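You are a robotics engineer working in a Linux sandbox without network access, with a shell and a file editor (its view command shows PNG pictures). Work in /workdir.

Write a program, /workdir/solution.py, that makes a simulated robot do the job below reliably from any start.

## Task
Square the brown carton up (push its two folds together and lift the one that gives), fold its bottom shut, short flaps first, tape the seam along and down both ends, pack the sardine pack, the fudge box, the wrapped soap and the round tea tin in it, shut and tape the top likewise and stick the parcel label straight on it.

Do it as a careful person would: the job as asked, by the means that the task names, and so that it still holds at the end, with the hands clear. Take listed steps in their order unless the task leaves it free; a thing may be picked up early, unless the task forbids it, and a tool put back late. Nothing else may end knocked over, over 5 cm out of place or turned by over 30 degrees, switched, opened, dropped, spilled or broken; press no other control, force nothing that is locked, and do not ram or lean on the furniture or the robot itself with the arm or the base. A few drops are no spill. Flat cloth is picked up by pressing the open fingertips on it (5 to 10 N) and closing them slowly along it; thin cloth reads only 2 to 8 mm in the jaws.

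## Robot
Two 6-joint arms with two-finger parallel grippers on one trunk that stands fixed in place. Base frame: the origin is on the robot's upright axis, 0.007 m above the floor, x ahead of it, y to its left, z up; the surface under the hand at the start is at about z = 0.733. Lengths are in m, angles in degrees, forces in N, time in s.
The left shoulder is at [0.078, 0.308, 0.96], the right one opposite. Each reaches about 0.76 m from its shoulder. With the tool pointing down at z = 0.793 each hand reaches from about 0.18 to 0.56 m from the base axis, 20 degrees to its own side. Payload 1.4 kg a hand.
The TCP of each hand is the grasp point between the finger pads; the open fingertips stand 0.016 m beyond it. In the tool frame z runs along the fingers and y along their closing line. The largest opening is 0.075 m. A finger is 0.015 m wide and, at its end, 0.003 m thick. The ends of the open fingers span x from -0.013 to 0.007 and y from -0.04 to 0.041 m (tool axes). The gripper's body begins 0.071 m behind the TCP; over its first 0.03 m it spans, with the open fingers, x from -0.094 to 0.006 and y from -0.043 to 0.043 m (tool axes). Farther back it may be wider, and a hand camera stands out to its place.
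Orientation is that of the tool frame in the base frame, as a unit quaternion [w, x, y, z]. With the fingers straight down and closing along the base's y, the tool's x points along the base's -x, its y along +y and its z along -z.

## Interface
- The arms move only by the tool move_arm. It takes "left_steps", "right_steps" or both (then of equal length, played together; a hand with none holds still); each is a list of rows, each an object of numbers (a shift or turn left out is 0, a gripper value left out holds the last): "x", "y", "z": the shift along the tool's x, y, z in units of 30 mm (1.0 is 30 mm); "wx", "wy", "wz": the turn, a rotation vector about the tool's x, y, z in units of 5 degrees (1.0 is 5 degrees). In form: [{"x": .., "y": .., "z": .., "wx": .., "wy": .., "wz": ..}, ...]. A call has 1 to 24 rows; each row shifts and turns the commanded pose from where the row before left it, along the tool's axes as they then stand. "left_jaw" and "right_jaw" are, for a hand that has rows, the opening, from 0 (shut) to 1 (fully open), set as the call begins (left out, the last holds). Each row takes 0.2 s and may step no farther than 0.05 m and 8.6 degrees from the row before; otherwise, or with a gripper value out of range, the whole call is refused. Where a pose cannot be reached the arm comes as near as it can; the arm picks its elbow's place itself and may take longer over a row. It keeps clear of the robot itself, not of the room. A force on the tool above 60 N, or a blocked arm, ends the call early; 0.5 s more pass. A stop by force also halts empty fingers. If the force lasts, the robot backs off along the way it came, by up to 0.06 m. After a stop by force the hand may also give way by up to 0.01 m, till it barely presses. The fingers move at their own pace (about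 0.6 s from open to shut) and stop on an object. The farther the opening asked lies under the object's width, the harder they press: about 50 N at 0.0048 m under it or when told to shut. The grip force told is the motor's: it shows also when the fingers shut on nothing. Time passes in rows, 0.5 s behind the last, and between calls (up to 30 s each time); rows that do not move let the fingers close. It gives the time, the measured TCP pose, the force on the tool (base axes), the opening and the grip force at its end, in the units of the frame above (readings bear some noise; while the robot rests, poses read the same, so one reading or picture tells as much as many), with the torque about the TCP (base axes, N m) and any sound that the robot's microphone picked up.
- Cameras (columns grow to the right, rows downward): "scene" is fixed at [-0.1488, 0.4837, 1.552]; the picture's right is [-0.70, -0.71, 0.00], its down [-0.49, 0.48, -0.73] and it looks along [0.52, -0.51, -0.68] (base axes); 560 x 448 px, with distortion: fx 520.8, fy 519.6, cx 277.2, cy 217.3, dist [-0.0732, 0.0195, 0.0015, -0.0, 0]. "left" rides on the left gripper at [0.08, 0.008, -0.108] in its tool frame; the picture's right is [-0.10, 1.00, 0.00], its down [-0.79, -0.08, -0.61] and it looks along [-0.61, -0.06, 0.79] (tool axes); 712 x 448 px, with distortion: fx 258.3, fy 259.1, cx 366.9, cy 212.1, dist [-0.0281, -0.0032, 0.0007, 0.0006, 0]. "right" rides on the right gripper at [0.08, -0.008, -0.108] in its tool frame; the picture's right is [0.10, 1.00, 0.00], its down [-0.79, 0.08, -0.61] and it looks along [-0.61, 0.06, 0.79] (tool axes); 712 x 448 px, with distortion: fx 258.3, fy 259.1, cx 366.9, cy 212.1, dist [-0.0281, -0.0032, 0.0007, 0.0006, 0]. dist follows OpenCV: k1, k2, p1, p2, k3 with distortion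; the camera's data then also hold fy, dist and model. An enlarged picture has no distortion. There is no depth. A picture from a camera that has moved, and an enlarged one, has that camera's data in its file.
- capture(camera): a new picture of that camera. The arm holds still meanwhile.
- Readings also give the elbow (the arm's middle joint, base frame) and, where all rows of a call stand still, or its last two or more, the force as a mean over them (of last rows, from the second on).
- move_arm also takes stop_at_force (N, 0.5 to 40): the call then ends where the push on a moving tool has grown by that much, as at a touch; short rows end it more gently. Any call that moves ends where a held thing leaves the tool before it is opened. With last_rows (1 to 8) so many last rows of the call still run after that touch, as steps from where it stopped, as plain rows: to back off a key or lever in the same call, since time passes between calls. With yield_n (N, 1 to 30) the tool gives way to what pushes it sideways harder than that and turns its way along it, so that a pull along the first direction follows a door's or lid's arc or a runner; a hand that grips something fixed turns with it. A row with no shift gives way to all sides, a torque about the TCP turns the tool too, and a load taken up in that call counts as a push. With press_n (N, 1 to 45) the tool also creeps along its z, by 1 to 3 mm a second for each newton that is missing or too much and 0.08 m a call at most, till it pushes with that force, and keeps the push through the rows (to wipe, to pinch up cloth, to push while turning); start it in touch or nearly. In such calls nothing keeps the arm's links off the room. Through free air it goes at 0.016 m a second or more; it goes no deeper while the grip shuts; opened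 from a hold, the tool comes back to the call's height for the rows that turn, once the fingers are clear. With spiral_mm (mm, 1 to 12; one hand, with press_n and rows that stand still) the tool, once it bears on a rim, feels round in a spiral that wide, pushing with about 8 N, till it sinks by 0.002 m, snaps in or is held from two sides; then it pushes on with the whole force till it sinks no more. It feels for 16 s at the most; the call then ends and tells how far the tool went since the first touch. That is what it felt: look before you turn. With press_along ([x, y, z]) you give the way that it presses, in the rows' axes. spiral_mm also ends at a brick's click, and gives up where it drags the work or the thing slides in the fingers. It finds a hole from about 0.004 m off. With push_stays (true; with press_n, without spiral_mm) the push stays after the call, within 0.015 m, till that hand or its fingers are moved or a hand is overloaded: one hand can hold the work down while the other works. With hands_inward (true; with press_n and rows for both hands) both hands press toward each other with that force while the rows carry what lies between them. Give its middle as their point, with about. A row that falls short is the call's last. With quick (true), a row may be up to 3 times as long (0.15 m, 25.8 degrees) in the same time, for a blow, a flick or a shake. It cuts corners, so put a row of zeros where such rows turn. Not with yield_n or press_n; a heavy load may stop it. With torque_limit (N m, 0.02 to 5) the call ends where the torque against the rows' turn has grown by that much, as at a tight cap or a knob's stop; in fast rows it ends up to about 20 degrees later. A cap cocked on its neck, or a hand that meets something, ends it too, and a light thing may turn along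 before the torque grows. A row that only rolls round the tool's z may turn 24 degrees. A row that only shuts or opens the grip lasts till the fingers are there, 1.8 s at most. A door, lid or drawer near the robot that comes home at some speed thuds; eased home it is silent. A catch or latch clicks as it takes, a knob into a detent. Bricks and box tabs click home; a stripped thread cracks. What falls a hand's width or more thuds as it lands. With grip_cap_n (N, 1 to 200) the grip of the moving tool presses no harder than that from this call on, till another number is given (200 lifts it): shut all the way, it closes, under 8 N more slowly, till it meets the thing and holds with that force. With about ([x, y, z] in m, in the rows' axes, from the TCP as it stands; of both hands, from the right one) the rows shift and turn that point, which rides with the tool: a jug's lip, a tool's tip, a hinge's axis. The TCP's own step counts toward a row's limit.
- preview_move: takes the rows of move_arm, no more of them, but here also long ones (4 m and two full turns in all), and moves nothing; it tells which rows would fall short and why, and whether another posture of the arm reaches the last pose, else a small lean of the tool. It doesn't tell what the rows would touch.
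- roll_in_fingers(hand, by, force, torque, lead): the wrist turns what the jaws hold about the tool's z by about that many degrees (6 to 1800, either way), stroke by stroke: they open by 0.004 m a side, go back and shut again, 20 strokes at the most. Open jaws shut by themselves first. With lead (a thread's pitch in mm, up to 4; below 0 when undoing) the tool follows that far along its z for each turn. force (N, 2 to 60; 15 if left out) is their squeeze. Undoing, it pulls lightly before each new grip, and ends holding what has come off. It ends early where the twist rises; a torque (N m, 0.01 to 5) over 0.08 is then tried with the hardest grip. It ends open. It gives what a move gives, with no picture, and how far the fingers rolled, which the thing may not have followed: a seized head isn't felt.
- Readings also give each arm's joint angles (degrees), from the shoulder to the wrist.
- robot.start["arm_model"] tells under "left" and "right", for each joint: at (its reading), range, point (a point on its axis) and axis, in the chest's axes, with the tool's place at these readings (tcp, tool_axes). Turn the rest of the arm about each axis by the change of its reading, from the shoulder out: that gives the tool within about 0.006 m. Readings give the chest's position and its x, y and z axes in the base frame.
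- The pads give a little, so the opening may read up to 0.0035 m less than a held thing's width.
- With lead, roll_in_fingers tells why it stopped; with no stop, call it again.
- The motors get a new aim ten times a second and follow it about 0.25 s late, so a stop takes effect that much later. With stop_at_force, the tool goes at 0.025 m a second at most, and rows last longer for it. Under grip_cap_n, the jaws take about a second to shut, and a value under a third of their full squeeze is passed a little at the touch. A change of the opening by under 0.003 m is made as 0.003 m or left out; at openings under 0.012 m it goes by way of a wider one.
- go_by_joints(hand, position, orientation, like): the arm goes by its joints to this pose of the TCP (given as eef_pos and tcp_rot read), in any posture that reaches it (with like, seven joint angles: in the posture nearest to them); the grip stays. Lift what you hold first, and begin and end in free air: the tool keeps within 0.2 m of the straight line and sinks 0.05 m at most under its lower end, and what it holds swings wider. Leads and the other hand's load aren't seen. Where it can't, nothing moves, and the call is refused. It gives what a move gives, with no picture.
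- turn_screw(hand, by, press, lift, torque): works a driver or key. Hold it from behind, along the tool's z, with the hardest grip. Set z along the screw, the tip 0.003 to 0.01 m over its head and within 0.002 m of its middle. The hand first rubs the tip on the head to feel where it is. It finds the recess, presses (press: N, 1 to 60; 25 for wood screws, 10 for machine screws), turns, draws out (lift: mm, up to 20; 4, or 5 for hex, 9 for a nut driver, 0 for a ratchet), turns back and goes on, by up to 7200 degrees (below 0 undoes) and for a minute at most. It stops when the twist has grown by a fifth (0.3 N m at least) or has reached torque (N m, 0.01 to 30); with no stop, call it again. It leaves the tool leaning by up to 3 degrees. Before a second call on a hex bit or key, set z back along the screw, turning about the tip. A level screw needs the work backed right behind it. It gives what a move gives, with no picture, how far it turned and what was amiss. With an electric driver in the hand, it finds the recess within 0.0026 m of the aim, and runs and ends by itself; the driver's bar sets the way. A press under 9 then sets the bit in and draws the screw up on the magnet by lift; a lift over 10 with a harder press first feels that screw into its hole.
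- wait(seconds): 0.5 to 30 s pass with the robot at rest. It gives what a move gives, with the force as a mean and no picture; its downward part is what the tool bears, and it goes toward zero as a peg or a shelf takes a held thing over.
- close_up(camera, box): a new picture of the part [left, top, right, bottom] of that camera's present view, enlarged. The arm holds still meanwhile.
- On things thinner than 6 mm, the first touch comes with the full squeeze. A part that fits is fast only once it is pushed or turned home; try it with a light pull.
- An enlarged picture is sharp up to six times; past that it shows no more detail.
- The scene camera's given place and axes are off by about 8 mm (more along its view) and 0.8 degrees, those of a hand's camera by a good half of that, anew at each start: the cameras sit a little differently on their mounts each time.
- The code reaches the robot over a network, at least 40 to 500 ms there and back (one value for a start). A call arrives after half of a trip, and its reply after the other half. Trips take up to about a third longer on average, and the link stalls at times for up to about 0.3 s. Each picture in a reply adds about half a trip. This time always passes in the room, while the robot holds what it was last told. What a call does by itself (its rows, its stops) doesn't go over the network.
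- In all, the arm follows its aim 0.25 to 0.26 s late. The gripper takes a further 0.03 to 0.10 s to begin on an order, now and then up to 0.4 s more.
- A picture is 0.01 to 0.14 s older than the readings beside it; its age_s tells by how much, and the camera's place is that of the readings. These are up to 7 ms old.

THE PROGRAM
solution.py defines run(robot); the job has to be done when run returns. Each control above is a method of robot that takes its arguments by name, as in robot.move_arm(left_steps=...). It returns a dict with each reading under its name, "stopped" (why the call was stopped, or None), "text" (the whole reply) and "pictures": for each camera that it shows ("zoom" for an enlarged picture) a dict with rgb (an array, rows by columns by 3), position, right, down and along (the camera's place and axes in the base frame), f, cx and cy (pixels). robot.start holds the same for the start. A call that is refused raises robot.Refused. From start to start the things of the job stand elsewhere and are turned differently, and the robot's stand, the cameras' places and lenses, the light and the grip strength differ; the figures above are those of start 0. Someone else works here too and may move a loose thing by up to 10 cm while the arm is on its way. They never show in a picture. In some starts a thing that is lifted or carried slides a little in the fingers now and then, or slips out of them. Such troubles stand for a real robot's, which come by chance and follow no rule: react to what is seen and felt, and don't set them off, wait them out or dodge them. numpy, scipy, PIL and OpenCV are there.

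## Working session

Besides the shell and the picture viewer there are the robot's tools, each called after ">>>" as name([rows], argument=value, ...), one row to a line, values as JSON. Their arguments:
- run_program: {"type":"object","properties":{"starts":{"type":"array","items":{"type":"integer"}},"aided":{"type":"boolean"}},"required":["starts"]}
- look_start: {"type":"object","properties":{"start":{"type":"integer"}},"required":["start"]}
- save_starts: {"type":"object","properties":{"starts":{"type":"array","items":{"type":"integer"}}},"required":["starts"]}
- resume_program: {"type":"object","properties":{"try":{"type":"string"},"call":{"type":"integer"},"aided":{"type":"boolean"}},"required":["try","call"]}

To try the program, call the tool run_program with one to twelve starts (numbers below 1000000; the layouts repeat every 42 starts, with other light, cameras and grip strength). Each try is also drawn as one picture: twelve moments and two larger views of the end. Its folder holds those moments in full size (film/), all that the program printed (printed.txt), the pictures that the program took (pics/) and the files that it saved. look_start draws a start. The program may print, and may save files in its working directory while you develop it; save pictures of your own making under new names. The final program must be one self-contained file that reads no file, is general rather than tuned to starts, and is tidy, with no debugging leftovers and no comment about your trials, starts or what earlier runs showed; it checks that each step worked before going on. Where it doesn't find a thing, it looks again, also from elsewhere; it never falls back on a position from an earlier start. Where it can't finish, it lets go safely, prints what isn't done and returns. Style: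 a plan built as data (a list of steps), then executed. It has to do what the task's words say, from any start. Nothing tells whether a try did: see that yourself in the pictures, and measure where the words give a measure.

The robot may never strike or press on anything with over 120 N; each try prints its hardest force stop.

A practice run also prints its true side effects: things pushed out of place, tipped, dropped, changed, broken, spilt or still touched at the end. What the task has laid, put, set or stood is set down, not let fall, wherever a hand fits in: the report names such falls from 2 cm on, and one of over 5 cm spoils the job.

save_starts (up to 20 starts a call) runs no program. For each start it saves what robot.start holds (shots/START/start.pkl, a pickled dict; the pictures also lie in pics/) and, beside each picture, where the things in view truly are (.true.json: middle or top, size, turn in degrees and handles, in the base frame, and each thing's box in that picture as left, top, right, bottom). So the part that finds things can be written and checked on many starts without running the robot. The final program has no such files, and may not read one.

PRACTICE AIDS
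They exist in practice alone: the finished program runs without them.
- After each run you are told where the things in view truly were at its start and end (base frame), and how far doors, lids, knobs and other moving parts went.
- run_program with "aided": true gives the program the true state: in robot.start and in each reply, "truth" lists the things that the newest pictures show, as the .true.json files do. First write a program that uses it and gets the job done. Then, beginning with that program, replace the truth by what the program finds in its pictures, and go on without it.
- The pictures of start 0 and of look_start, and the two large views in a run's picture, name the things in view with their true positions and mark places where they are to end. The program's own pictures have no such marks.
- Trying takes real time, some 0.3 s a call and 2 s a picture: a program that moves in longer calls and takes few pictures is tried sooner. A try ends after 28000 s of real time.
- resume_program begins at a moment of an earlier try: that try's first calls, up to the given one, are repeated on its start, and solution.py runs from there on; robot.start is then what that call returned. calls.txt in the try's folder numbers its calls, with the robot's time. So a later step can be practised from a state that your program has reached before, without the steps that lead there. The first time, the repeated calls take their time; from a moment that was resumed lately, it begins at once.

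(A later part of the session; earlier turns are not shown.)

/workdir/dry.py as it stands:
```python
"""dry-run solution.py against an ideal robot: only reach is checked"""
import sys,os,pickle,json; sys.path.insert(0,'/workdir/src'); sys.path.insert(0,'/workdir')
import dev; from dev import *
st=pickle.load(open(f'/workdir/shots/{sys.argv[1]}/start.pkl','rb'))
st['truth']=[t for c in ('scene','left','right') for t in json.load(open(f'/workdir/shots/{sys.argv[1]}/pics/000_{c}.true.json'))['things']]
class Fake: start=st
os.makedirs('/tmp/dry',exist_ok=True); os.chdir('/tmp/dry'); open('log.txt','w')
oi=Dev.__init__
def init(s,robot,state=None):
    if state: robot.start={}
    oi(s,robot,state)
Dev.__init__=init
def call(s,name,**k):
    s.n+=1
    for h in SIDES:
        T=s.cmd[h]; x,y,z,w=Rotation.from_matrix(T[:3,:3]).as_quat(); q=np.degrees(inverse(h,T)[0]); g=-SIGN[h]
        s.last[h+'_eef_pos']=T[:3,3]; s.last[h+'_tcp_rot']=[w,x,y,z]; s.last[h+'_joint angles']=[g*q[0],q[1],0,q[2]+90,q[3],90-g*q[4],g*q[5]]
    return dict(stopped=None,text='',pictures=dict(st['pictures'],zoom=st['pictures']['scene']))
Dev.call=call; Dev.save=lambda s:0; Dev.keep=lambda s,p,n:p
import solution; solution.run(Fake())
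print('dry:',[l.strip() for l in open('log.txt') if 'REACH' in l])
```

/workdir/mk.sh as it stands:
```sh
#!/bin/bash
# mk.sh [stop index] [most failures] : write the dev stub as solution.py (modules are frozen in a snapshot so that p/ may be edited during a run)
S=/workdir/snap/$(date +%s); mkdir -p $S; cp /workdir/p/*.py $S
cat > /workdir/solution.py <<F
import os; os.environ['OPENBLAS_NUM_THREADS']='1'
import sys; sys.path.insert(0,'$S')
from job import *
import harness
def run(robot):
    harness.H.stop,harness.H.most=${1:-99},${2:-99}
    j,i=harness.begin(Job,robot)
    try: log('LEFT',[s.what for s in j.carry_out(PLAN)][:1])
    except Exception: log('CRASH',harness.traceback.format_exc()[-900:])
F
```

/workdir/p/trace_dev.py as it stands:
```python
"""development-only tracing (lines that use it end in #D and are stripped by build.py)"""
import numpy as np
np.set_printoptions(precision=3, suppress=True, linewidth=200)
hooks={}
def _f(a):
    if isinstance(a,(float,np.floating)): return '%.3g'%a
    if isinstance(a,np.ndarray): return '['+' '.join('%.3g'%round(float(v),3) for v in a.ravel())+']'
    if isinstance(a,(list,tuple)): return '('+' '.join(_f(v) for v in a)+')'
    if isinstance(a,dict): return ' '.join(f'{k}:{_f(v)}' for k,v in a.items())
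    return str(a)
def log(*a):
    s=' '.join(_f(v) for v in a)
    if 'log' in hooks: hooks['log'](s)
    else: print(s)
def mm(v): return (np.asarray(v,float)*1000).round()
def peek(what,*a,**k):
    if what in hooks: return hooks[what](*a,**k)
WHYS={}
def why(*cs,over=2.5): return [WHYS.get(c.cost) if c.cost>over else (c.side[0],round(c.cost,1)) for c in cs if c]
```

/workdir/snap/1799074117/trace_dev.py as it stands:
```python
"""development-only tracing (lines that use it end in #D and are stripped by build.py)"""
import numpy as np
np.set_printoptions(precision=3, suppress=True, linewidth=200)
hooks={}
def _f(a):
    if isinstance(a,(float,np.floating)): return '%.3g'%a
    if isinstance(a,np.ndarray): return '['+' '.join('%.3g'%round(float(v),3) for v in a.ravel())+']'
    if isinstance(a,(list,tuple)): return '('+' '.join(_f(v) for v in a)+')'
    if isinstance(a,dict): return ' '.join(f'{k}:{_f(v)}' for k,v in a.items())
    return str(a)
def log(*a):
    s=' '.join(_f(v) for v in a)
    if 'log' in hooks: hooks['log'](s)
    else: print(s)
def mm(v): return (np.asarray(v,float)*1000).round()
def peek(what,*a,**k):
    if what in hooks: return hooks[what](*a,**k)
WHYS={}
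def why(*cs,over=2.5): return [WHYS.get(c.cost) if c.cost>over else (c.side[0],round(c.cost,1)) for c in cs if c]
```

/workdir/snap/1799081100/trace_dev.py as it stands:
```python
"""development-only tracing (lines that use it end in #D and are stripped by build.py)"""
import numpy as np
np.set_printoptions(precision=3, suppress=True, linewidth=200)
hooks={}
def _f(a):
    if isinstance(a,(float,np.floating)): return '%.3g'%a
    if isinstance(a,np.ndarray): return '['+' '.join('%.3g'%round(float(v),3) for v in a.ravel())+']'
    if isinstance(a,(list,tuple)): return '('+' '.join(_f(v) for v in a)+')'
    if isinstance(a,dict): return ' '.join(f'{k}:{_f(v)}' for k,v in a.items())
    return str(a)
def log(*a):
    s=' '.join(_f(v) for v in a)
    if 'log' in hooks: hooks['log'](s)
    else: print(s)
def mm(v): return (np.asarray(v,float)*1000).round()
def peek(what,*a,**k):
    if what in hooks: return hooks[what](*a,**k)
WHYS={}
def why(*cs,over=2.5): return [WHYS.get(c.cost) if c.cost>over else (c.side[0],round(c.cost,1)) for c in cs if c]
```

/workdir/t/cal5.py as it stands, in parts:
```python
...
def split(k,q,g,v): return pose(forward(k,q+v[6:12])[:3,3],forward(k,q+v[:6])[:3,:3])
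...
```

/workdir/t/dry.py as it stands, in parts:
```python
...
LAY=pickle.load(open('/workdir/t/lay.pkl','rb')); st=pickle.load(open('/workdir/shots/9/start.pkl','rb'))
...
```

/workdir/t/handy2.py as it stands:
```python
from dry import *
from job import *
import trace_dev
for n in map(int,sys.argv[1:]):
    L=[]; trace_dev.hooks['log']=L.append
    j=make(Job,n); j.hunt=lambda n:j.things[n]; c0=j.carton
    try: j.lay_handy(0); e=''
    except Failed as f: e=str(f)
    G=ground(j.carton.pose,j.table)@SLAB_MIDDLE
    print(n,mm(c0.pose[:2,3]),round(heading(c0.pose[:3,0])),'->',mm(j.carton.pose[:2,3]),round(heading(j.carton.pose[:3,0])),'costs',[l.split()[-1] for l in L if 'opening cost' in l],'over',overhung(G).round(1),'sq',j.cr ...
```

```bash
cd /workdir/t; python3 - <<'E'
from dry import *
import re
for n in range(12,20):
    f=[f for f in sorted(glob.glob(f'/workdir/runs/09*_start{n}/log.txt')) if 'STEP 1 ' in open(f).read()][-1]
    k=[int(l.split()[0]) for l in open(f) if 'STEP 1 ' in l][0]
    with open(f[:-7]+f'ck{k:04d}.pkl','rb') as g: pickle.load(g); d=pickle.load(g)[0]
    LAY[n]=(d['table'],d['things'])
pickle.dump(LAY,open('lay.pkl','wb'))
E
OPENBLAS_NUM_THREADS=1 timeout 560 python3 handy2.py 12 13 14 15 16 17 18 19; cat h1.txt; ps aux | grep handy2 | head -3
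```

```text
12 [ 450. -295.] 87 -> [ 450. -295.] 87 costs ['2.29'] over 0.0 sq [0.] picks 1 
13 [ 497. -191.] 71 -> [ 466. -181.] 76 costs ['2.77', '1.81'] over 0.0 sq [0.] picks 1 
14 [408. -91.] 101 -> [408. -91.] 101 costs ['1.9'] over 0.0 sq [0.] picks 0 
15 [ 541. -145.] 93 -> [ 541. -145.] 93 costs ['1.86'] over 0.0 sq [0.] picks 1 
16 [ 510. -190.] 58 -> [ 510. -190.] 58 costs ['1.64'] over 0.0 sq [0.] picks 2 
17 [ 372. -282.] 87 -> [ 405. -217.] 83 costs ['3.73', '1.82', '1.53'] over 0.0 sq [0.] picks 1 
18 [ 337. -182.] 117 -> [ 404. -175.] 84 costs ['29.5', '12', '2.01'] over 0.0 sq [0.1] picks 2 
19 [ 420. -143.] 71 -> [ 406. -140.] 84 costs ['6', '2.15', '1.69'] over 0.0 sq [3.1] picks 2 
0 [ 383. -198.] 88 -> [ 383. -198.] 88 costs ['2.6'] over 0.0 sq [0.] picks 2 
1 [ 404. -280.] 64 -> [ 404. -280.] 64 costs ['1.62'] over 1.6 sq [0.5] picks 2 
2 [ 299. -274.] 74 -> [ 359. -193.] 83 costs ['8.25', '7.49', '5.2', '9.35', '3.46', '2.2'] over 0.1 sq [0.5] picks 2 
3 [ 308. -283.] 98 -> [ 398. -260.] 77 costs ['36.7', '2.17', '1.83'] over 0.0 sq [0.] picks 2 
Traceback (most recent call last):
  File "/workdir/t/handy2.py", line 6, in <module>
    j=make(Job,n); j.hunt=lambda n:j.things[n]; c0=j.carton
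  File "/workdir/t/dry.py", line 25, in make
    j=Dry(Fake()); j.table,j.things=copy.deepcopy(LAY[n]); j.home=dict(j.things)
                                                  ~~~^^^
KeyError: 4
agent    14163  0.0  0.0   4320  2668 ?        S    17:01   0:00 grep handy2
```

```bash
cd /workdir/t; timeout 500 python3 smoke.py pack open_up 2>&1 | tail -5 | cut -c1-300; cd ..; df -h /workdir | tail -1; ./mk.sh 99 9
```

```text
pack the fingers met something on their way to the sardine pack; open_up ok; 
/dev/vda        252G   32G   50G  40% /
```

>>> run_program(starts=[46,47,48,49,50,51,54,56,58,61,86], aided=true)

```text
start 46: the program ran to its end; ended at 2074 s after 1362 calls; force stops 0; side effects: none; picture: runs/099_start46/film.png
truly, at the start (base frame, m): brown carton middle [0.371, -0.158, 0.751], turned -95.0 degrees; sardine pack middle [0.264, 0.197, 0.763], turned -78.0 degrees; brown carton inside top [0.327, -0.154, 0.838], turned -95.0 degrees; fudge box middle [0.458, 0.225, 0.767], turned 163.0 degrees; wrapped soap middle [0.337, 0.0, 0.763], turned 1.0 degrees; round tea tin middle [0.233, 0.04, 0.77], turned -100.0 degrees; parcel label middle [0.519, 0.09, 0.825], turned -95.0 degrees; brown carton left wall middle [0.374, -0.123, 0.758], turned to 2.0 degrees (shut 90.0, open 0.0); brown carton front bottom flap middle [0.278, -0.149, 0.751], turned to 0.0 degrees (shut 90.0, open 0.0); brown carton left bottom flap middle [0.285, -0.115, 0.758], turned to 0.0 degrees (shut 90.0, open 0.0); brown carton left top flap middle [0.464, -0.131, 0.758], turned to 0.0 degrees (shut 90.0, open 0.0); brown carton front top flap middle [0.464, -0.166, 0.751], turned to 0.0 degrees (shut 90.0, open 0.0); brown carton back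 wall middle [0.355, -0.327, 0.761], turned to 178.0 degrees (shut 90.0, open 0.0); brown carton back bottom flap middle [0.262, -0.318, 0.761], turned to 0.0 degrees (shut 90.0, open 0.0); brown carton back top flap middle [0.449, -0.336, 0.761], turned to 0.0 degrees (shut 90.0, open 0.0); brown carton right wall middle [0.352, -0.362, 0.754], turned to 2.0 degrees (shut 90.0, open 0.0)
truly, at the end (base frame, m): brown carton middle [0.476, -0.144, 0.802], turned -51.0 degrees; parcel label middle [0.416, -0.192, 0.854], turned -140.0 degrees; brown carton back wall middle [0.341, -0.254, 0.802], turned to 90.1 degrees (shut 90.0, open 0.0); brown carton back top flap middle [0.375, -0.226, 0.852], turned to 90.2 degrees (shut 90.0, open 0.0); brown carton right top flap middle [0.458, -0.26, 0.849], turned to 90.0 degrees (shut 90.0, open 0.0); brown carton left top flap middle [0.359, -0.138, 0.849], turned to 90.0 degrees (shut 90.0, open 0.0); blue tape gun middle [0.339, -0.604, 0.778], turned 13.0 degrees; brown carton back bottom flap middle [0.375, -0.226, 0.751], turned to 90.0 degrees (shut 90.0, open 0.0); brown carton left wall middle [0.332, -0.104, 0.802], turned to 89.9 degrees (shut 90.0, open 0.0); brown carton right wall middle [0.486, -0.293, 0.802], turned to 89.9 degrees (shut 90.0, open 0.0); label feeder middle [0.545, 0.087, 0.787], turned -95.0 degrees; brown carton front top flap middle [0.442, -0.171, 0.852], turned to 90.2 degrees (shut 90.0, open 0.0)
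truly, parts that move: brown carton left wall turns from 90 (shut) to 0 (open) degrees: 2 at the start, 2 to 135 on the way, 89.9 at the end; brown carton front bottom flap turns from 90 (shut) to 0 (open) degrees: 0 at the start, -2.3 to 90.3 on the way, 90 at the end; brown carton left bottom flap turns from 90 (shut) to 0 (open) degrees: 0 at the start, -2.5 to 137.9 on the way, 89.7 at the end; brown carton left top flap turns from 90 (shut) to 0 (open) degrees: 0 at the start, -1.1 to 117.9 on the way, 90 at the end; brown carton front top flap turns from 90 (shut) to 0 (open) degrees: 0 at the start, -2.5 to 90.3 on the way, 90.2 at the end; brown carton back wall turns from 90 (shut) to 0 (open) degrees: 178 at the start, 45 to 178 on the way, 90.1 at the end; brown carton back bottom flap turns from 90 (shut) to 0 (open) degrees: 0 at the start, -17.4 to 90.3 on the way, 90 at the end; brown carton back top flap turns from 90 (shut) to 0 (open) degrees: 0 at the start, -0.2 to 90.3 on the way, 90.2 at the end

start 47: the program ran to its end; ended at 2481 s after 1561 calls; force stops 0; side effects: gift fudge broken; picture: runs/099_start47/film.png
truly, at the start (base frame, m): brown carton middle [0.559, -0.234, 0.747], turned -107.0 degrees; sardine pack middle [0.446, 0.19, 0.76], turned -41.0 degrees; brown carton inside top [0.516, -0.221, 0.834], turned -107.0 degrees; fudge box middle [0.443, 0.029, 0.763], turned -14.0 degrees; wrapped soap middle [0.576, 0.091, 0.76], turned 36.0 degrees; round tea tin middle [0.576, -0.055, 0.765], turned -117.0 degrees; parcel label middle [0.689, -0.034, 0.821], turned -107.0 degrees; brown carton front bottom flap middle [0.469, -0.206, 0.747], turned to 0.0 degrees (shut 90.0, open 0.0); brown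 carton left bottom flap middle [0.483, -0.174, 0.754], turned to 0.0 degrees (shut 90.0, open 0.0); brown carton back bottom flap middle [0.42, -0.369, 0.757], turned to 0.0 degrees (shut 90.0, open 0.0); brown carton left wall middle [0.569, -0.2, 0.754], turned to 2.0 degrees (shut 90.0, open 0.0); brown carton back wall middle [0.509, -0.396, 0.757], turned to 178.0 degrees (shut 90.0, open 0.0); brown carton left top flap middle [0.655, -0.227, 0.754], turned to 0.0 degrees (shut 90.0, open 0.0); brown carton front top flap middle [0.649, -0.261, 0.747], turned to 0.0 degrees (shut 90.0, open 0.0); brown carton back top flap middle [0.599, -0.424, 0.757], turned to 0.0 degrees (shut 90.0, open 0.0)
truly, at the end (base frame, m): brown carton middle [0.513, -0.145, 0.798], turned -53.0 degrees; parcel label middle [0.446, -0.204, 0.851], turned -144.0 degrees; brown carton back top flap middle [0.412, -0.228, 0.848], turned to 90.1 degrees (shut 90.0, open 0.0); brown carton back wall middle [0.378, -0.254, 0.798], turned to 91.9 degrees (shut 90.0, open 0.0); brown carton right top flap middle [0.492, -0.263, 0.845], turned to 89.9 degrees (shut 90.0, open 0.0); brown carton left top flap middle [0.399, -0.136, 0.845], turned to 89.9 degrees (shut 90.0, open 0.0); brown carton left wall middle [0.372, -0.102, 0.798], turned to 88.1 degrees (shut 90.0, open 0.0); brown carton right wall middle [0.519, -0.297, 0.798], turned to 88.1 degrees (shut 90.0, open 0.0); brown carton front top flap middle [0.479, -0.171, 0.848], turned to 90.2 degrees (shut 90.0, open 0.0); brown carton left bottom flap middle [0.399, -0.136, 0.751], turned to 89.7 degrees (shut 90.0, open 0.0); brown carton front bottom flap middle [0.479, -0.171, 0.747], turned to 90.0 degrees (shut 90.0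, open 0.0); blue tape gun middle [0.359, -0.692, 0.774], turned 14.0 degrees
truly, parts that move: brown carton front bottom flap turns from 90 (shut) to 0 (open) degrees: 0 at the start, -3 to 90.3 on the way, 90 at the end; brown carton left bottom flap turns from 90 (shut) to 0 (open) degrees: 0 at the start, -2.6 to 136.9 on the way, 89.7 at the end; brown carton back bottom flap turns from 90 (shut) to 0 (open) degrees: 0 at the start, -8.3 to 90.3 on the way, 90 at the end; brown carton left wall turns from 90 (shut) to 0 (open) degrees: 2 at the start, 2 to 134.9 on the way, 88.1 at the end; brown carton back wall turns from 90 (shut) to 0 (open) degrees: 178 at the start, 45.1 to 178 on the way, 91.9 at the end; brown carton left top flap turns from 90 (shut) to 0 (open) degrees: 0 at the start, -0.3 to 115.7 on the way, 89.9 at the end; brown carton front top flap turns from 90 (shut) to 0 (open) degrees: 0 at the start, -0.3 to 90.3 on the way, 90.2 at the end; brown carton back top flap turns from 90 (shut) to 0 (open) degrees: 0 at the start, -1 to 90.3 on the way, 90.1 at the end
Could not pack the fudge box: stopped in row 5 (right hand): the held thing left the tool; the commanded pose is now the measured one.

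start 48: the program ran to its end; ended at 1871 s after 1434 calls; force stops 0; side effects: none; picture: runs/099_start48/film.png
truly, at the start (base frame, m): brown carton middle [0.413, -0.276, 0.75], turned -107.0 degrees; sardine pack middle [0.362, 0.155, 0.761], turned -134.0 degrees; brown carton inside top [0.37, -0.263, 0.837], turned -107.0 degrees; fudge box middle [0.269, 0.027, 0.765], turned 44.0 degrees; wrapped soap middle [0.384, -0.047, 0.762], turned 175.0 degrees; round tea tin middle [0.589, 0.156, 0.768], turned 154.0 degrees; parcel label middle [0.556, 0.017, 0.824], turned -100.0 degrees; brown carton front bottom flap middle [0.323, -0.249, 0.75], turned to 0.0 degrees (shut 90.0, open 0.0); brown carton left bottom flap middle [0.337, -0.216, 0.757], turned to 0.0 degrees (shut 90.0, open 0.0); brown carton back bottom flap middle [0.274, -0.411, 0.76], turned to 0.0 degrees (shut 90.0, open 0.0); brown carton left wall middle [0.423, -0.242, 0.757], turned to 2.0 degrees (shut 90.0, open 0.0); brown carton back wall middle [0.364, -0.439, 0.76], turned to 178.0 degrees (shut 90.0, open 0.0); brown carton left top flap middle [0.509, -0.268, 0.757], turned to 0.0 degrees (shut 90.0, open 0.0); brown carton front top flap middle [0.503, -0.303, 0.75], turned to 0.0 degrees (shut 90.0, open 0.0); brown carton back top flap middle [0.454, -0.466, 0.76], turned to 0.0 degrees (shut 90.0, open 0.0)
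truly, at the end (base frame, m): brown carton middle [0.48, -0.146, 0.801], turned -55.0 degrees; parcel label middle [0.414, -0.197, 0.853], turned -145.0 degrees; brown carton back top flap middle [0.374, -0.222, 0.851], turned to 90.2 degrees (shut 90.0, open 0.0); brown carton back wall middle [0.339, -0.247, 0.801], turned to 90.8 degrees (shut 90.0, open 0.0); brown carton right top flap middle [0.454, -0.262, 0.848], turned to 89.9 degrees (shut 90.0, open 0.0); brown carton left top flap middle [0.365, -0.132, 0.848], turned to 89.9 degrees (shut 90.0, open 0.0); brown carton right wall middle [0.479, -0.297, 0.801], turned to 89.2 degrees (shut 90.0, open 0.0); brown carton front top flap middle [0.445, -0.171, 0.851], turned to 90.2 degrees (shut 90.0, open 0.0); brown carton left wall middle [0.34, -0.097, 0.801], turned to 89.2 degrees (shut 90.0, open 0.0); label feeder middle [0.582, 0.013, 0.786], turned -100.0 degrees; blue tape gun middle [0.499, -0.598, 0.777], turned -6.0 degrees
truly, parts that move: brown carton front bottom flap turns from 90 (shut) to 0 (open) degrees: 0 at the start, -0.5 to 90.3 on the way, 90 at the end; brown carton left bottom flap turns from 90 (shut) to 0 (open) degrees: 0 at the start, -1.7 to 134.6 on the way, 89.7 at the end; brown carton back bottom flap turns from 90 (shut) to 0 (open) degrees: 0 at the start, -8.3 to 90.3 on the way, 90 at the end; brown carton left wall turns from 90 (shut) to 0 (open) degrees: 2 at the start, 2 to 135 on the way, 89.2 at the end; brown carton back wall turns from 90 (shut) to 0 (open) degrees: 178 at the start, 45 to 178 on the way, 90.8 at the end; brown carton left top flap turns from 90 (shut) to 0 (open) degrees: 0 at the start, 0 to 114.7 on the way, 89.9 at the end; brown carton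 front top flap turns from 90 (shut) to 0 (open) degrees: 0 at the start, -0.7 to 90.3 on the way, 90.2 at the end; brown carton back top flap turns from 90 (shut) to 0 (open) degrees: 0 at the start, -0.4 to 90.3 on the way, 90.2 at the end

start 49: the program ran to its end; ended at 2146 s after 1548 calls; force stops 0; side effects: none; picture: runs/099_start49/film.png
truly, at the start (base frame, m): brown carton middle [0.462, -0.329, 0.738], turned -98.0 degrees; sardine pack middle [0.411, 0.12, 0.75], turned 166.0 degrees; brown carton inside top [0.418, -0.323, 0.825], turned -98.0 degrees; fudge box middle [0.409, -0.11, 0.754], turned 57.0 degrees; wrapped soap middle [0.446, 0.002, 0.75], turned -86.0 degrees; round tea tin middle [0.287, -0.148, 0.756], turned -127.0 degrees; parcel label middle [0.557, -0.031, 0.812], turned -104.0 degrees; brown carton left bottom flap middle [0.378, -0.282, 0.745], turned to 0.0 degrees (shut 90.0, open 0.0); brown carton front bottom flap middle [0.369, -0.316, 0.738], turned to 0.0 degrees (shut 90.0, open 0.0); brown carton back bottom flap middle [0.345, -0.484, 0.748], turned to 0.0 degrees (shut 90.0, open 0.0); brown carton left wall middle [0.467, -0.294, 0.745], turned to 2.0 degrees (shut 90.0, open 0.0); brown carton right bottom flap middle [0.344, -0.519, 0.741], turned to -0.0 degrees (shut 90.0, open 0.0); brown carton back wall middle [0.438, -0.497, 0.748], turned to 178.0 degrees (shut 90.0, open 0.0); brown carton right wall middle [0.433, -0.532, 0.741], turned to 2.0 degrees (shut 90.0, open 0.0); brown carton left top flap middle [0.556, -0.307, 0.745], turned to 0.0 degrees (shut 90.0, open 0.0); brown carton front top flap middle [0.555, -0.343, 0.738], turned to 0.0 degrees (shut 90.0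, open 0.0)
truly, at the end (base frame, m): brown carton middle [0.479, -0.145, 0.789], turned -53.0 degrees; parcel label middle [0.411, -0.196, 0.841], turned -144.0 degrees; brown carton back top flap middle [0.375, -0.224, 0.839], turned to 90.2 degrees (shut 90.0, open 0.0); brown carton back wall middle [0.34, -0.25, 0.789], turned to 90.8 degrees (shut 90.0, open 0.0); brown carton right top flap middle [0.456, -0.261, 0.836], turned to 89.9 degrees (shut 90.0, open 0.0); brown carton left top flap middle [0.363, -0.134, 0.836], turned to 89.9 degrees (shut 90.0, open 0.0); brown carton right wall middle [0.482, -0.295, 0.789], turned to 89.2 degrees (shut 90.0, open 0.0); brown carton left wall middle [0.337, -0.1, 0.789], turned to 89.2 degrees (shut 90.0, open 0.0); brown carton back bottom flap middle [0.375, -0.224, 0.738], turned to 90.0 degrees (shut 90.0, open 0.0); brown carton front top flap middle [0.444, -0.171, 0.839], turned to 90.2 degrees (shut 90.0, open 0.0); label feeder middle [0.583, -0.038, 0.774], turned -104.0 degrees; blue tape gun middle [0.334, -0.732, 0.765], turned 8.0 degrees
truly, parts that move: brown carton left bottom flap turns from 90 (shut) to 0 (open) degrees: 0 at the start, -1.5 to 140.2 on the way, 89.7 at the end; brown carton front bottom flap turns from 90 (shut) to 0 (open) degrees: 0 at the start, -2.8 to 90.3 on the way, 90 at the end; brown carton back bottom flap turns from 90 (shut) to 0 (open) degrees: 0 at the start, -7.6 to 90.3 on the way, 90 at the end; brown carton left wall turns from 90 (shut) to 0 (open) degrees: 2 at the start, 2 to 134 on the way, 89.2 at the end; brown carton right bottom flap turns from 90 (shut) to 0 (open) degrees: -0 at the start, -0.1 to 131.1 on the way, 89.7 at the end; brown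 carton back wall turns from 90 (shut) to 0 (open) degrees: 178 at the start, 46 to 178 on the way, 90.8 at the end; brown carton right wall turns from 90 (shut) to 0 (open) degrees: 2 at the start, 2 to 134 on the way, 89.2 at the end; brown carton left top flap turns from 90 (shut) to 0 (open) degrees: 0 at the start, -0.7 to 130.2 on the way, 89.9 at the end
Could not open the carton and stand it up: the right hand was held up.

start 50: the program ran to its end; ended at 2209 s after 1632 calls; force stops 0; side effects: none; picture: runs/099_start50/film.png
truly, at the start (base frame, m): brown carton middle [0.332, -0.209, 0.751], turned -94.0 degrees; sardine pack middle [0.415, 0.174, 0.763], turned -162.0 degrees; brown carton inside top [0.287, -0.206, 0.838], turned -94.0 degrees; fudge box middle [0.313, 0.01, 0.766], turned -29.0 degrees; wrapped soap middle [0.296, 0.199, 0.762], turned 178.0 degrees; round tea tin middle [0.466, -0.063, 0.769], turned 175.0 degrees; parcel label middle [0.476, 0.041, 0.824], turned -94.0 degrees; brown carton left wall middle [0.334, -0.174, 0.758], turned to 2.0 degrees (shut 90.0, open 0.0); brown carton left bottom flap middle [0.245, -0.167, 0.758], turned to 0.0 degrees (shut 90.0, open 0.0); brown carton front bottom flap middle [0.238, -0.202, 0.751], turned to 0.0 degrees (shut 90.0, open 0.0); brown carton left top flap middle [0.424, -0.181, 0.758], turned to 0.0 degrees (shut 90.0, open 0.0); brown carton front top flap middle [0.425, -0.216, 0.751], turned to 0.0 degrees (shut 90.0, open 0.0); brown carton back wall middle [0.319, -0.379, 0.761], turned to 178.0 degrees (shut 90.0, open 0.0); brown carton back bottom flap middle [0.225, -0.371, 0.761], turned to 0.0 degrees (shut 90.0, open 0.0);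 brown carton back top flap middle [0.412, -0.386, 0.761], turned to 0.0 degrees (shut 90.0, open 0.0); brown carton right wall middle [0.316, -0.414, 0.754], turned to 2.0 degrees (shut 90.0, open 0.0)
truly, at the end (base frame, m): brown carton middle [0.479, -0.147, 0.802], turned -51.0 degrees; parcel label middle [0.413, -0.199, 0.854], turned -139.0 degrees; brown carton back top flap middle [0.378, -0.23, 0.852], turned to 90.2 degrees (shut 90.0, open 0.0); brown carton back wall middle [0.344, -0.257, 0.802], turned to 90.0 degrees (shut 90.0, open 0.0); brown carton right top flap middle [0.461, -0.263, 0.848], turned to 89.9 degrees (shut 90.0, open 0.0); brown carton left top flap middle [0.361, -0.142, 0.848], turned to 89.9 degrees (shut 90.0, open 0.0); brown carton left wall middle [0.334, -0.108, 0.802], turned to 90.0 degrees (shut 90.0, open 0.0); brown carton front top flap middle [0.445, -0.175, 0.852], turned to 90.2 degrees (shut 90.0, open 0.0); brown carton right wall middle [0.489, -0.297, 0.802], turned to 90.0 degrees (shut 90.0, open 0.0); label feeder middle [0.502, 0.039, 0.787], turned -94.0 degrees; brown carton back bottom flap middle [0.378, -0.23, 0.751], turned to 90.0 degrees (shut 90.0, open 0.0); blue tape gun middle [0.301, -0.657, 0.778], turned 13.0 degrees; carton leaflet middle [0.708, -0.323, 0.882], turned -94.0 degrees
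truly, parts that move: brown carton left wall turns from 90 (shut) to 0 (open) degrees: 2 at the start, 2 to 135 on the way, 90 at the end; brown carton left bottom flap turns from 90 (shut) to 0 (open) degrees: 0 at the start, -2.6 to 137.2 on the way, 89.7 at the end; brown carton front bottom flap turns from 90 (shut) to 0 (open) degrees: 0 at the start, -8.3 to 90.3 on the way, 90 at the end; brown carton left top flap turns from 90 (shut) to 0 (open) degrees: 0 at the start, 0 to 120.8 on the way, 89.9 at the end; brown carton front top flap turns from 90 (shut) to 0 (open) degrees: 0 at the start, 0 to 90.3 on the way, 90.2 at the end; brown carton back wall turns from 90 (shut) to 0 (open) degrees: 178 at the start, 45 to 178 on the way, 90 at the end; brown carton back bottom flap turns from 90 (shut) to 0 (open) degrees: 0 at the start, -19.2 to 90.3 on the way, 90 at the end; brown carton back top flap turns from 90 (shut) to 0 (open) degrees: 0 at the start, -2.4 to 90.3 on the way, 90.2 at the end
Could not tape the bottom: the tape did not stick all along.
Could not pack the tea tin: a pose was out of reach.

start 51: the program ran to its end; ended at 1824 s after 1358 calls; force stops 0; side effects: none; picture: runs/099_start51/film.png
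truly, at the start (base frame, m): brown carton middle [0.442, -0.023, 0.742], turned -98.0 degrees; sardine pack middle [0.343, 0.222, 0.754], turned -174.0 degrees; brown carton inside top [0.398, -0.016, 0.829], turned -98.0 degrees; fudge box middle [0.32, 0.341, 0.76], turned 26.0 degrees; wrapped soap middle [0.438, 0.256, 0.755], turned -89.0 degrees; round tea tin middle [0.519, 0.308, 0.76], turned -158.0 degrees; parcel label middle [0.58, 0.167, 0.815], turned -56.0 degrees; brown carton front bottom flap middle [0.349, -0.01, 0.742], turned to 0.0 degrees (shut 90.0, open 0.0); brown carton left bottom flap middle [0.358, 0.025, 0.749], turned to 0.0 degrees (shut 90.0, open 0.0); brown carton back bottom flap middle [0.325, -0.178, 0.752], turned to 0.0 degrees (shut 90.0, open 0.0); brown carton left wall middle [0.447, 0.012, 0.749], turned to 2.0 degrees (shut 90.0, open 0.0); brown carton right bottom flap middle [0.324, -0.213, 0.745], turned to -0.0 degrees (shut 90.0, open 0.0); brown carton back wall middle [0.418, -0.191, 0.752], turned to 178.0 degrees (shut 90.0, open 0.0); brown carton right wall middle [0.413, -0.226, 0.745], turned to 2.0 degrees (shut 90.0, open 0.0); brown carton left top flap middle [0.536, 0.0, 0.749], turned to 0.0 degrees (shut 90.0, open 0.0); brown carton front top flap middle [0.535, -0.036, 0.742], turned to 0.0 degrees (shut 90.0, open 0.0)
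truly, at the end (base frame, m): brown carton middle [0.48, -0.147, 0.793], turned -51.0 degrees; parcel label middle [0.413, -0.199, 0.845], turned -143.0 degrees; brown carton back top flap middle [0.378, -0.229, 0.843], turned to 90.2 degrees (shut 90.0, open 0.0); brown carton back wall middle [0.344, -0.256, 0.793], turned to 90.2 degrees (shut 90.0, open 0.0); brown carton right top flap middle [0.461, -0.263, 0.839], turned to 89.9 degrees (shut 90.0, open 0.0); brown carton left top flap middle [0.363, -0.14, 0.839], turned to 89.9 degrees (shut 90.0, open 0.0); brown carton left wall middle [0.336, -0.107, 0.793], turned to 89.8 degrees (shut 90.0, open 0.0); brown carton right wall middle [0.488, -0.297, 0.793], turned to 89.8 degrees (shut 90.0, open 0.0); brown carton front top flap middle [0.446, -0.174, 0.843], turned to 90.2 degrees (shut 90.0, open 0.0); label feeder middle [0.601, 0.181, 0.778], turned -56.0 degrees; blue tape gun middle [0.535, -0.523, 0.769], turned 37.0 degrees; carton leaflet middle [0.726, -0.145, 0.873], turned -90.0 degrees
truly, parts that move: brown carton front bottom flap turns from 90 (shut) to 0 (open) degrees: 0 at the start, -0.8 to 90.3 on the way, 90 at the end; brown carton left bottom flap turns from 90 (shut) to 0 (open) degrees: 0 at the start, -1.5 to 133.7 on the way, 89.7 at the end; brown carton back bottom flap turns from 90 (shut) to 0 (open) degrees: 0 at the start, -16.5 to 90.3 on the way, 90 at the end; brown carton left wall turns from 90 (shut) to 0 (open) degrees: 2 at the start, 2 to 135 on the way, 89.8 at the end; brown carton right bottom flap turns from 90 (shut) to 0 (open) degrees: -0 at the start, -0.4 to 135.5 on the way, 89.7 at the end; brown carton back wall turns from 90 (shut) to 0 (open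) degrees: 178 at the start, 45 to 178 on the way, 90.2 at the end; brown carton right wall turns from 90 (shut) to 0 (open) degrees: 2 at the start, 2 to 135 on the way, 89.8 at the end; brown carton left top flap turns from 90 (shut) to 0 (open) degrees: 0 at the start, 0 to 125 on the way, 89.9 at the end

start 54: the program ran to its end; ended at 1997 s after 1505 calls; force stops 0; side effects: none; picture: runs/099_start54/film.png
truly, at the start (base frame, m): brown carton middle [0.45, -0.292, 0.74], turned -93.0 degrees; sardine pack middle [0.309, 0.103, 0.751], turned 137.0 degrees; brown carton inside top [0.406, -0.29, 0.826], turned -93.0 degrees; fudge box middle [0.313, -0.04, 0.757], turned -48.0 degrees; wrapped soap middle [0.425, 0.195, 0.753], turned 130.0 degrees; round tea tin middle [0.413, 0.091, 0.757], turned -66.0 degrees; parcel label middle [0.573, 0.008, 0.813], turned -104.0 degrees; brown carton left bottom flap middle [0.362, -0.253, 0.747], turned to 0.0 degrees (shut 90.0, open 0.0); brown carton front bottom flap middle [0.357, -0.288, 0.74], turned to 0.0 degrees (shut 90.0, open 0.0); brown carton left wall middle [0.452, -0.257, 0.747], turned to 2.0 degrees (shut 90.0, open 0.0); brown carton back bottom flap middle [0.348, -0.457, 0.749], turned to 0.0 degrees (shut 90.0, open 0.0); brown carton left top flap middle [0.542, -0.262, 0.747], turned to 0.0 degrees (shut 90.0, open 0.0); brown carton back wall middle [0.442, -0.462, 0.749], turned to 178.0 degrees (shut 90.0, open 0.0); brown carton front top flap middle [0.544, -0.297, 0.74], turned to 0.0 degrees (shut 90.0, open 0.0); brown carton back top flap middle [0.535, -0.467, 0.749], turned to 0.0 degrees (shut 90.0, open 0.0); label feeder middle [0.598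, 0.002, 0.775], turned -104.0 degrees
truly, at the end (base frame, m): brown carton middle [0.473, -0.144, 0.79], turned -51.0 degrees; parcel label middle [0.408, -0.2, 0.843], turned -141.0 degrees; brown carton back top flap middle [0.372, -0.226, 0.841], turned to 90.2 degrees (shut 90.0, open 0.0); brown carton back wall middle [0.338, -0.253, 0.79], turned to 90.1 degrees (shut 90.0, open 0.0); brown carton right top flap middle [0.455, -0.26, 0.837], turned to 89.9 degrees (shut 90.0, open 0.0); brown carton left wall middle [0.329, -0.104, 0.79], turned to 89.9 degrees (shut 90.0, open 0.0); brown carton left top flap middle [0.356, -0.137, 0.837], turned to 89.9 degrees (shut 90.0, open 0.0); brown carton right wall middle [0.482, -0.293, 0.79], turned to 89.9 degrees (shut 90.0, open 0.0); brown carton front top flap middle [0.44, -0.171, 0.841], turned to 90.2 degrees (shut 90.0, open 0.0); brown carton back bottom flap middle [0.372, -0.226, 0.74], turned to 90.0 degrees (shut 90.0, open 0.0); brown carton left bottom flap middle [0.356, -0.137, 0.743], turned to 89.7 degrees (shut 90.0, open 0.0); label feeder middle [0.598, 0.002, 0.775], turned -104.0 degrees; blue tape gun middle [0.441, -0.69, 0.767], turned 18.0 degrees
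truly, parts that move: brown carton left bottom flap turns from 90 (shut) to 0 (open) degrees: 0 at the start, -0.8 to 134.9 on the way, 89.7 at the end; brown carton front bottom flap turns from 90 (shut) to 0 (open) degrees: 0 at the start, -10.6 to 90.3 on the way, 90 at the end; brown carton left wall turns from 90 (shut) to 0 (open) degrees: 2 at the start, 2 to 135 on the way, 89.9 at the end; brown carton back bottom flap turns from 90 (shut) to 0 (open) degrees: 0 at the start, -8.7 to 90.3 on the way, 90 at the end; brown carton left top flap turns from 90 (shut) to 0 (open) degrees: 0 at the start, -0.1 to 115.4 on the way, 89.9 at the end; brown carton back wall turns from 90 (shut) to 0 (open) degrees: 178 at the start, 45 to 178 on the way, 90.1 at the end; brown carton front top flap turns from 90 (shut) to 0 (open) degrees: 0 at the start, -5.5 to 90.3 on the way, 90.2 at the end; brown carton back top flap turns from 90 (shut) to 0 (open) degrees: 0 at the start, -0.4 to 90.3 on the way, 90.2 at the end
Could not tape the top: the tape gun's roller left its way.

start 56: the program ran to its end; ended at 1819 s after 1411 calls; force stops 0; side effects: none; picture: runs/099_start56/film.png
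truly, at the start (base frame, m): brown carton middle [0.408, -0.089, 0.749], turned -79.0 degrees; sardine pack middle [0.274, 0.285, 0.762], turned -163.0 degrees; brown carton inside top [0.364, -0.097, 0.836], turned -79.0 degrees; fudge box middle [0.275, 0.154, 0.766], turned 172.0 degrees; wrapped soap middle [0.399, 0.206, 0.76], turned -60.0 degrees; round tea tin middle [0.358, 0.077, 0.767], turned 110.0 degrees; parcel label middle [0.502, 0.267, 0.822], turned -97.0 degrees; brown carton left bottom flap middle [0.313, -0.071, 0.756], turned to 0.0 degrees (shut 90.0, open 0.0); brown carton front bottom flap middle [0.316, -0.107, 0.749], turned to 0.0 degrees (shut 90.0, open 0.0); brown carton left wall middle [0.401, -0.055, 0.756], turned to 2.0 degrees (shut 90.0, open 0.0); brown carton back bottom flap middle [0.348, -0.273, 0.759], turned to 0.0 degrees (shut 90.0, open 0.0); brown carton back wall middle [0.44, -0.256, 0.759], turned to 178.0 degrees (shut 90.0, open 0.0); brown carton right bottom flap middle [0.358, -0.307, 0.752], turned to -0.0 degrees (shut 90.0, open 0.0); brown carton left top flap middle [0.49, -0.038, 0.756], turned to 0.0 degrees (shut 90.0, open 0.0); brown carton front top flap middle [0.5, -0.072, 0.749], turned to 0.0 degrees (shut 90.0, open 0.0); brown carton right wall middle [0.446, -0.291, 0.752], turned to 2.0 degrees (shut 90.0, open 0.0)
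truly, at the end (base frame, m): brown carton middle [0.49, -0.142, 0.8], turned -50.0 degrees; parcel label middle [0.425, -0.199, 0.852], turned -140.0 degrees; brown carton back top flap middle [0.389, -0.226, 0.85], turned to 90.2 degrees (shut 90.0, open 0.0); brown carton back wall middle [0.356, -0.253, 0.8], turned to 90.1 degrees (shut 90.0, open 0.0); brown carton right top flap middle [0.473, -0.258, 0.846], turned to 89.9 degrees (shut 90.0, open 0.0); brown carton left top flap middle [0.372, -0.137, 0.846], turned to 89.9 degrees (shut 90.0, open 0.0); brown carton left wall middle [0.345, -0.104, 0.8], turned to 89.9 degrees (shut 90.0, open 0.0); brown carton front top flap middle [0.456, -0.17, 0.85], turned to 90.2 degrees (shut 90.0, open 0.0); brown carton right wall middle [0.5, -0.292, 0.8], turned to 89.9 degrees (shut 90.0, open 0.0); label feeder middle [0.528, 0.263, 0.785], turned -97.0 degrees; blue tape gun middle [0.523, -0.466, 0.776], turned 12.0 degrees; carton leaflet middle [0.74, -0.083, 0.88], turned -100.0 degrees
truly, parts that move: brown carton left bottom flap turns from 90 (shut) to 0 (open) degrees: 0 at the start, -0.4 to 141.8 on the way, 89.7 at the end; brown carton front bottom flap turns from 90 (shut) to 0 (open) degrees: 0 at the start, -4.2 to 90.3 on the way, 90 at the end; brown carton left wall turns from 90 (shut) to 0 (open) degrees: 2 at the start, 2 to 135 on the way, 89.9 at the end; brown carton back bottom flap turns from 90 (shut) to 0 (open) degrees: 0 at the start, -17.1 to 90.3 on the way, 90 at the end; brown carton back wall turns from 90 (shut) to 0 (open) degrees: 178 at the start, 45 to 178 on the way, 90.1 at the end; brown carton right bottom flap turns from 90 (shut) to 0 (open) degrees: -0 at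 the start, -2.2 to 128 on the way, 89.7 at the end; brown carton left top flap turns from 90 (shut) to 0 (open) degrees: 0 at the start, 0 to 120.2 on the way, 89.9 at the end; brown carton front top flap turns from 90 (shut) to 0 (open) degrees: 0 at the start, -0.1 to 90.3 on the way, 90.2 at the end

start 58: the program ran to its end; ended at 2202 s after 1536 calls; force stops 0; side effects: none; picture: runs/099_start58/film.png
truly, at the start (base frame, m): brown carton middle [0.51, -0.19, 0.737], turned -122.0 degrees; sardine pack middle [0.457, 0.212, 0.749], turned 99.0 degrees; brown carton inside top [0.472, -0.166, 0.823], turned -122.0 degrees; fudge box middle [0.393, 0.086, 0.754], turned 1.0 degrees; wrapped soap middle [0.565, 0.269, 0.749], turned -67.0 degrees; round tea tin middle [0.524, 0.028, 0.754], turned 166.0 degrees; parcel label middle [0.653, 0.109, 0.81], turned -82.0 degrees; brown carton back bottom flap middle [0.341, -0.285, 0.746], turned to 0.0 degrees (shut 90.0, open 0.0); brown carton back wall middle [0.42, -0.334, 0.746], turned to 178.0 degrees (shut 90.0, open 0.0); brown carton front bottom flap middle [0.43, -0.14, 0.737], turned to 0.0 degrees (shut 90.0, open 0.0); brown carton left bottom flap middle [0.451, -0.113, 0.744], turned to 0.0 degrees (shut 90.0, open 0.0); brown carton left wall middle [0.528, -0.16, 0.744], turned to 2.0 degrees (shut 90.0, open 0.0); brown carton back top flap middle [0.5, -0.383, 0.746], turned to 0.0 degrees (shut 90.0, open 0.0); brown carton front top flap middle [0.589, -0.239, 0.737], turned to 0.0 degrees (shut 90.0, open 0.0); brown carton left top flap middle [0.605, -0.207, 0.744], turned to 0.0 degrees (shut 90.0, open 0.0); carton leaflet middle [0.803, -0.3, 0.868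], turned -104.0 degrees
truly, at the end (base frame, m): brown carton middle [0.493, -0.148, 0.787], turned -54.0 degrees; parcel label middle [0.424, -0.201, 0.84], turned -145.0 degrees; brown carton back top flap middle [0.388, -0.225, 0.838], turned to 90.2 degrees (shut 90.0, open 0.0); brown carton back wall middle [0.353, -0.25, 0.787], turned to 90.2 degrees (shut 90.0, open 0.0); brown carton right top flap middle [0.469, -0.263, 0.834], turned to 89.9 degrees (shut 90.0, open 0.0); brown carton left wall middle [0.352, -0.101, 0.787], turned to 89.8 degrees (shut 90.0, open 0.0); brown carton left top flap middle [0.377, -0.135, 0.834], turned to 89.9 degrees (shut 90.0, open 0.0); brown carton right wall middle [0.494, -0.298, 0.787], turned to 89.8 degrees (shut 90.0, open 0.0); brown carton front top flap middle [0.458, -0.174, 0.838], turned to 90.2 degrees (shut 90.0, open 0.0); blue tape gun middle [0.432, -0.636, 0.764], turned -7.0 degrees; label feeder middle [0.679, 0.113, 0.772], turned -82.0 degrees
truly, parts that move: brown carton back bottom flap turns from 90 (shut) to 0 (open) degrees: 0 at the start, -8.6 to 90.3 on the way, 90 at the end; brown carton back wall turns from 90 (shut) to 0 (open) degrees: 178 at the start, 45 to 178 on the way, 90.2 at the end; brown carton front bottom flap turns from 90 (shut) to 0 (open) degrees: 0 at the start, 0 to 90.3 on the way, 90 at the end; brown carton left bottom flap turns from 90 (shut) to 0 (open) degrees: 0 at the start, 0 to 135.2 on the way, 89.7 at the end; brown carton left wall turns from 90 (shut) to 0 (open) degrees: 2 at the start, 2 to 135 on the way, 89.8 at the end; brown carton back top flap turns from 90 (shut) to 0 (open) degrees: 0 at the start, -0.3 to 90.3 on the way, 90.2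 at the end; brown carton front top flap turns from 90 (shut) to 0 (open) degrees: 0 at the start, -2 to 90.3 on the way, 90.2 at the end; brown carton left top flap turns from 90 (shut) to 0 (open) degrees: 0 at the start, -1.2 to 116.6 on the way, 89.9 at the end
Could not fold the short bottom flaps: the right arm cannot go that way.
Could not tape the top: stopped in row 7 (right hand): the held thing left the tool; the commanded pose is now the measured one.

start 61: the program ran to its end; ended at 1097 s after 688 calls; force stops 0; side effects: none; picture: runs/099_start61/film.png
truly, at the start (base frame, m): brown carton middle [0.421, -0.144, 0.744], turned -109.0 degrees; sardine pack middle [0.398, 0.217, 0.756], turned -123.0 degrees; brown carton inside top [0.378, -0.13, 0.83], turned -109.0 degrees; fudge box middle [0.281, 0.132, 0.76], turned 77.0 degrees; wrapped soap middle [0.554, 0.258, 0.755], turned 10.0 degrees; round tea tin middle [0.378, 0.089, 0.76], turned 163.0 degrees; parcel label middle [0.5, 0.105, 0.817], turned -89.0 degrees; brown carton left bottom flap middle [0.347, -0.082, 0.751], turned to 0.0 degrees (shut 90.0, open 0.0); brown carton front bottom flap middle [0.332, -0.114, 0.744], turned to 0.0 degrees (shut 90.0, open 0.0); label feeder middle [0.526, 0.106, 0.779], turned -89.0 degrees; brown carton left wall middle [0.432, -0.111, 0.751], turned to 2.0 degrees (shut 90.0, open 0.0); brown carton back bottom flap middle [0.277, -0.275, 0.754], turned to 0.0 degrees (shut 90.0, open 0.0); brown carton right bottom flap middle [0.27, -0.31, 0.747], turned to -0.0 degrees (shut 90.0, open 0.0); brown carton back wall middle [0.366, -0.305, 0.754], turned to 178.0 degrees (shut 90.0, open 0.0); brown carton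 left top flap middle [0.517, -0.14, 0.751], turned to 0.0 degrees (shut 90.0, open 0.0); brown carton right wall middle [0.355, -0.339, 0.747], turned to 2.0 degrees (shut 90.0, open 0.0)
truly, at the end (base frame, m): brown carton middle [0.303, -0.275, 0.878], turned -54.0 degrees; sardine pack middle [0.398, 0.217, 0.756], turned -123.0 degrees; fudge box middle [0.249, 0.08, 0.76], turned 93.0 degrees; wrapped soap middle [0.554, 0.258, 0.755], turned 10.0 degrees; round tea tin middle [0.272, 0.17, 0.76], turned -147.0 degrees; parcel label middle [0.5, 0.105, 0.817], turned -89.0 degrees; brown carton front bottom flap middle [0.33, -0.255, 0.956], turned to 51.6 degrees (shut 90.0, open 0.0); brown carton right bottom flap middle [0.42, -0.287, 0.927], turned to 87.7 degrees (shut 90.0, open 0.0); brown carton left bottom flap middle [0.326, -0.161, 0.927], turned to 87.6 degrees (shut 90.0, open 0.0); brown carton right wall middle [0.446, -0.322, 0.878], turned to 89.6 degrees (shut 90.0, open 0.0); brown carton back bottom flap middle [0.416, -0.193, 0.955], turned to 52.5 degrees (shut 90.0, open 0.0); brown carton front top flap middle [0.303, -0.275, 0.785], turned to 0.2 degrees (shut 90.0, open 0.0); brown carton left wall middle [0.301, -0.126, 0.878], turned to 89.6 degrees (shut 90.0, open 0.0); brown carton right top flap middle [0.445, -0.321, 0.789], turned to 1.1 degrees (shut 90.0, open 0.0); brown carton back wall middle [0.443, -0.173, 0.878], turned to 90.4 degrees (shut 90.0, open 0.0); brown carton left top flap middle [0.301, -0.127, 0.789], turned to 1.5 degrees (shut 90.0, open 0.0)
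truly, parts that move: brown carton left bottom flap turns from 90 (shut) to 0 (open) degrees: 0 at the start, -1.1 to 135.6 on the way, 87.6 at the end; brown carton front bottom flap turns from 90 (shut) to 0 (open) degrees: 0 at the start, -5.4 to 90 on the way, 51.6 at the end; brown carton left wall turns from 90 (shut) to 0 (open) degrees: 2 at the start, 2 to 135 on the way, 89.6 at the end; brown carton back bottom flap turns from 90 (shut) to 0 (open) degrees: 0 at the start, -9 to 90.3 on the way, 52.5 at the end; brown carton right bottom flap turns from 90 (shut) to 0 (open) degrees: -0 at the start, -2.1 to 130.5 on the way, 87.7 at the end; brown carton back wall turns from 90 (shut) to 0 (open) degrees: 178 at the start, 45 to 178 on the way, 90.4 at the end; brown carton left top flap turns from 90 (shut) to 0 (open) degrees: 0 at the start, 0 to 1.7 on the way, 1.5 at the end; brown carton right wall turns from 90 (shut) to 0 (open) degrees: 2 at the start, 2 to 135 on the way, 89.6 at the end
Could not tape the bottom: stopped in row 8 (right hand): the held thing left the tool; the commanded pose is now the measured one.
Could not tape the bottom: the right hand lacks reach or room.
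Could not tape the bottom: the right hand lacks reach or room.
Could not tape the bottom: the right hand lacks reach or room.
Could not tape the bottom: the right hand lacks reach or room.
Could not tape the bottom: the right hand lacks reach or room.

start 86: the program ran to its end; ended at 2288 s after 1582 calls; force stops 0; side effects: none; picture: runs/099_start86/film.png
truly, at the start (base frame, m): brown carton middle [0.299, -0.274, 0.742], turned -106.0 degrees; sardine pack middle [0.385, 0.076, 0.753], turned 143.0 degrees; brown carton inside top [0.256, -0.262, 0.829], turned -106.0 degrees; fudge box middle [0.291, -0.024, 0.759], turned -29.0 degrees; wrapped soap middle [0.435, -0.055, 0.754], turned -154.0 degrees; round tea tin middle [0.533, 0.146, 0.761], turned 78.0 degrees; parcel label middle [0.547, -0.093, 0.816], turned -105.0 degrees; brown carton left wall middle [0.309, -0.24, 0.749], turned to 2.0 degrees (shut 90.0, open 0.0); brown carton left bottom flap middle [0.222, -0.215, 0.749], turned to 0.0 degrees (shut 90.0, open 0.0); brown carton left top flap middle [0.395, -0.265, 0.749], turned to 0.0 degrees (shut 90.0, open 0.0); brown carton front bottom flap middle [0.209, -0.248, 0.742], turned to 0.0 degrees (shut 90.0, open 0.0); brown carton front top flap middle [0.389, -0.3, 0.742], turned to 0.0 degrees (shut 90.0, open 0.0); brown carton back wall middle [0.252, -0.437, 0.752], turned to 178.0 degrees (shut 90.0, open 0.0); brown carton back bottom flap middle [0.161, -0.411, 0.752], turned to 0.0 degrees (shut 90.0, open 0.0); brown carton back top flap middle [0.342, -0.463, 0.752], turned to 0.0 degrees (shut 90.0, open 0.0); label feeder middle [0.573, -0.099, 0.778], turned -105.0 degrees
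truly, at the end (base frame, m): brown carton middle [0.447, -0.165, 0.793], turned -59.0 degrees; wrapped soap middle [0.382, -0.132, 0.761], turned -57.0 degrees; parcel label middle [0.377, -0.214, 0.846], turned -150.0 degrees; brown carton back top flap middle [0.336, -0.234, 0.844], turned to 90.1 degrees (shut 90.0, open 0.0); brown carton right top flap middle [0.412, -0.278, 0.84], turned to 89.9 degrees (shut 90.0, open 0.0); brown carton back wall middle [0.299, -0.256, 0.793], turned to 91.2 degrees (shut 90.0, open 0.0); brown carton right wall middle [0.435, -0.315, 0.793], turned to 88.8 degrees (shut 90.0, open 0.0); brown carton front top flap middle [0.41, -0.187, 0.844], turned to 90.2 degrees (shut 90.0, open 0.0); brown carton left top flap middle [0.333, -0.142, 0.84], turned to 89.9 degrees (shut 90.0, open 0.0); brown carton left wall middle [0.311, -0.106, 0.793], turned to 88.8 degrees (shut 90.0, open 0.0); blue tape gun middle [0.294, -0.655, 0.77], turned -7.0 degrees; label feeder middle [0.573, -0.099, 0.778], turned -105.0 degrees; carton leaflet middle [0.734, -0.423, 0.873], turned -105.0 degrees
truly, parts that move: brown carton left wall turns from 90 (shut) to 0 (open) degrees: 2 at the start, 2 to 135 on the way, 88.8 at the end; brown carton left bottom flap turns from 90 (shut) to 0 (open) degrees: 0 at the start, -1 to 138.7 on the way, 89.7 at the end; brown carton left top flap turns from 90 (shut) to 0 (open) degrees: 0 at the start, 0 to 117 on the way, 89.9 at the end; brown carton front bottom flap turns from 90 (shut) to 0 (open) degrees: 0 at the start, -2.2 to 90.3 on the way, 90 at the end; brown carton front top flap turns from 90 (shut) to 0 (open) degrees: 0 at the start, -0.9 to 90.3 on the way, 90.2 at the end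; brown carton back wall turns from 90 (shut) to 0 (open) degrees: 178 at the start, 45 to 178 on the way, 91.2 at the end; brown carton back bottom flap turns from 90 (shut) to 0 (open) degrees: 0 at the start, -18 to 90.3 on the way, 90 at the end; brown carton back top flap turns from 90 (shut) to 0 (open) degrees: 0 at the start, -10 to 90.3 on the way, 90.1 at the end
Could not set the carton handy for taping: the carton is not where it was put.
Could not set the carton handy for taping: the carton is not where it was put.
```

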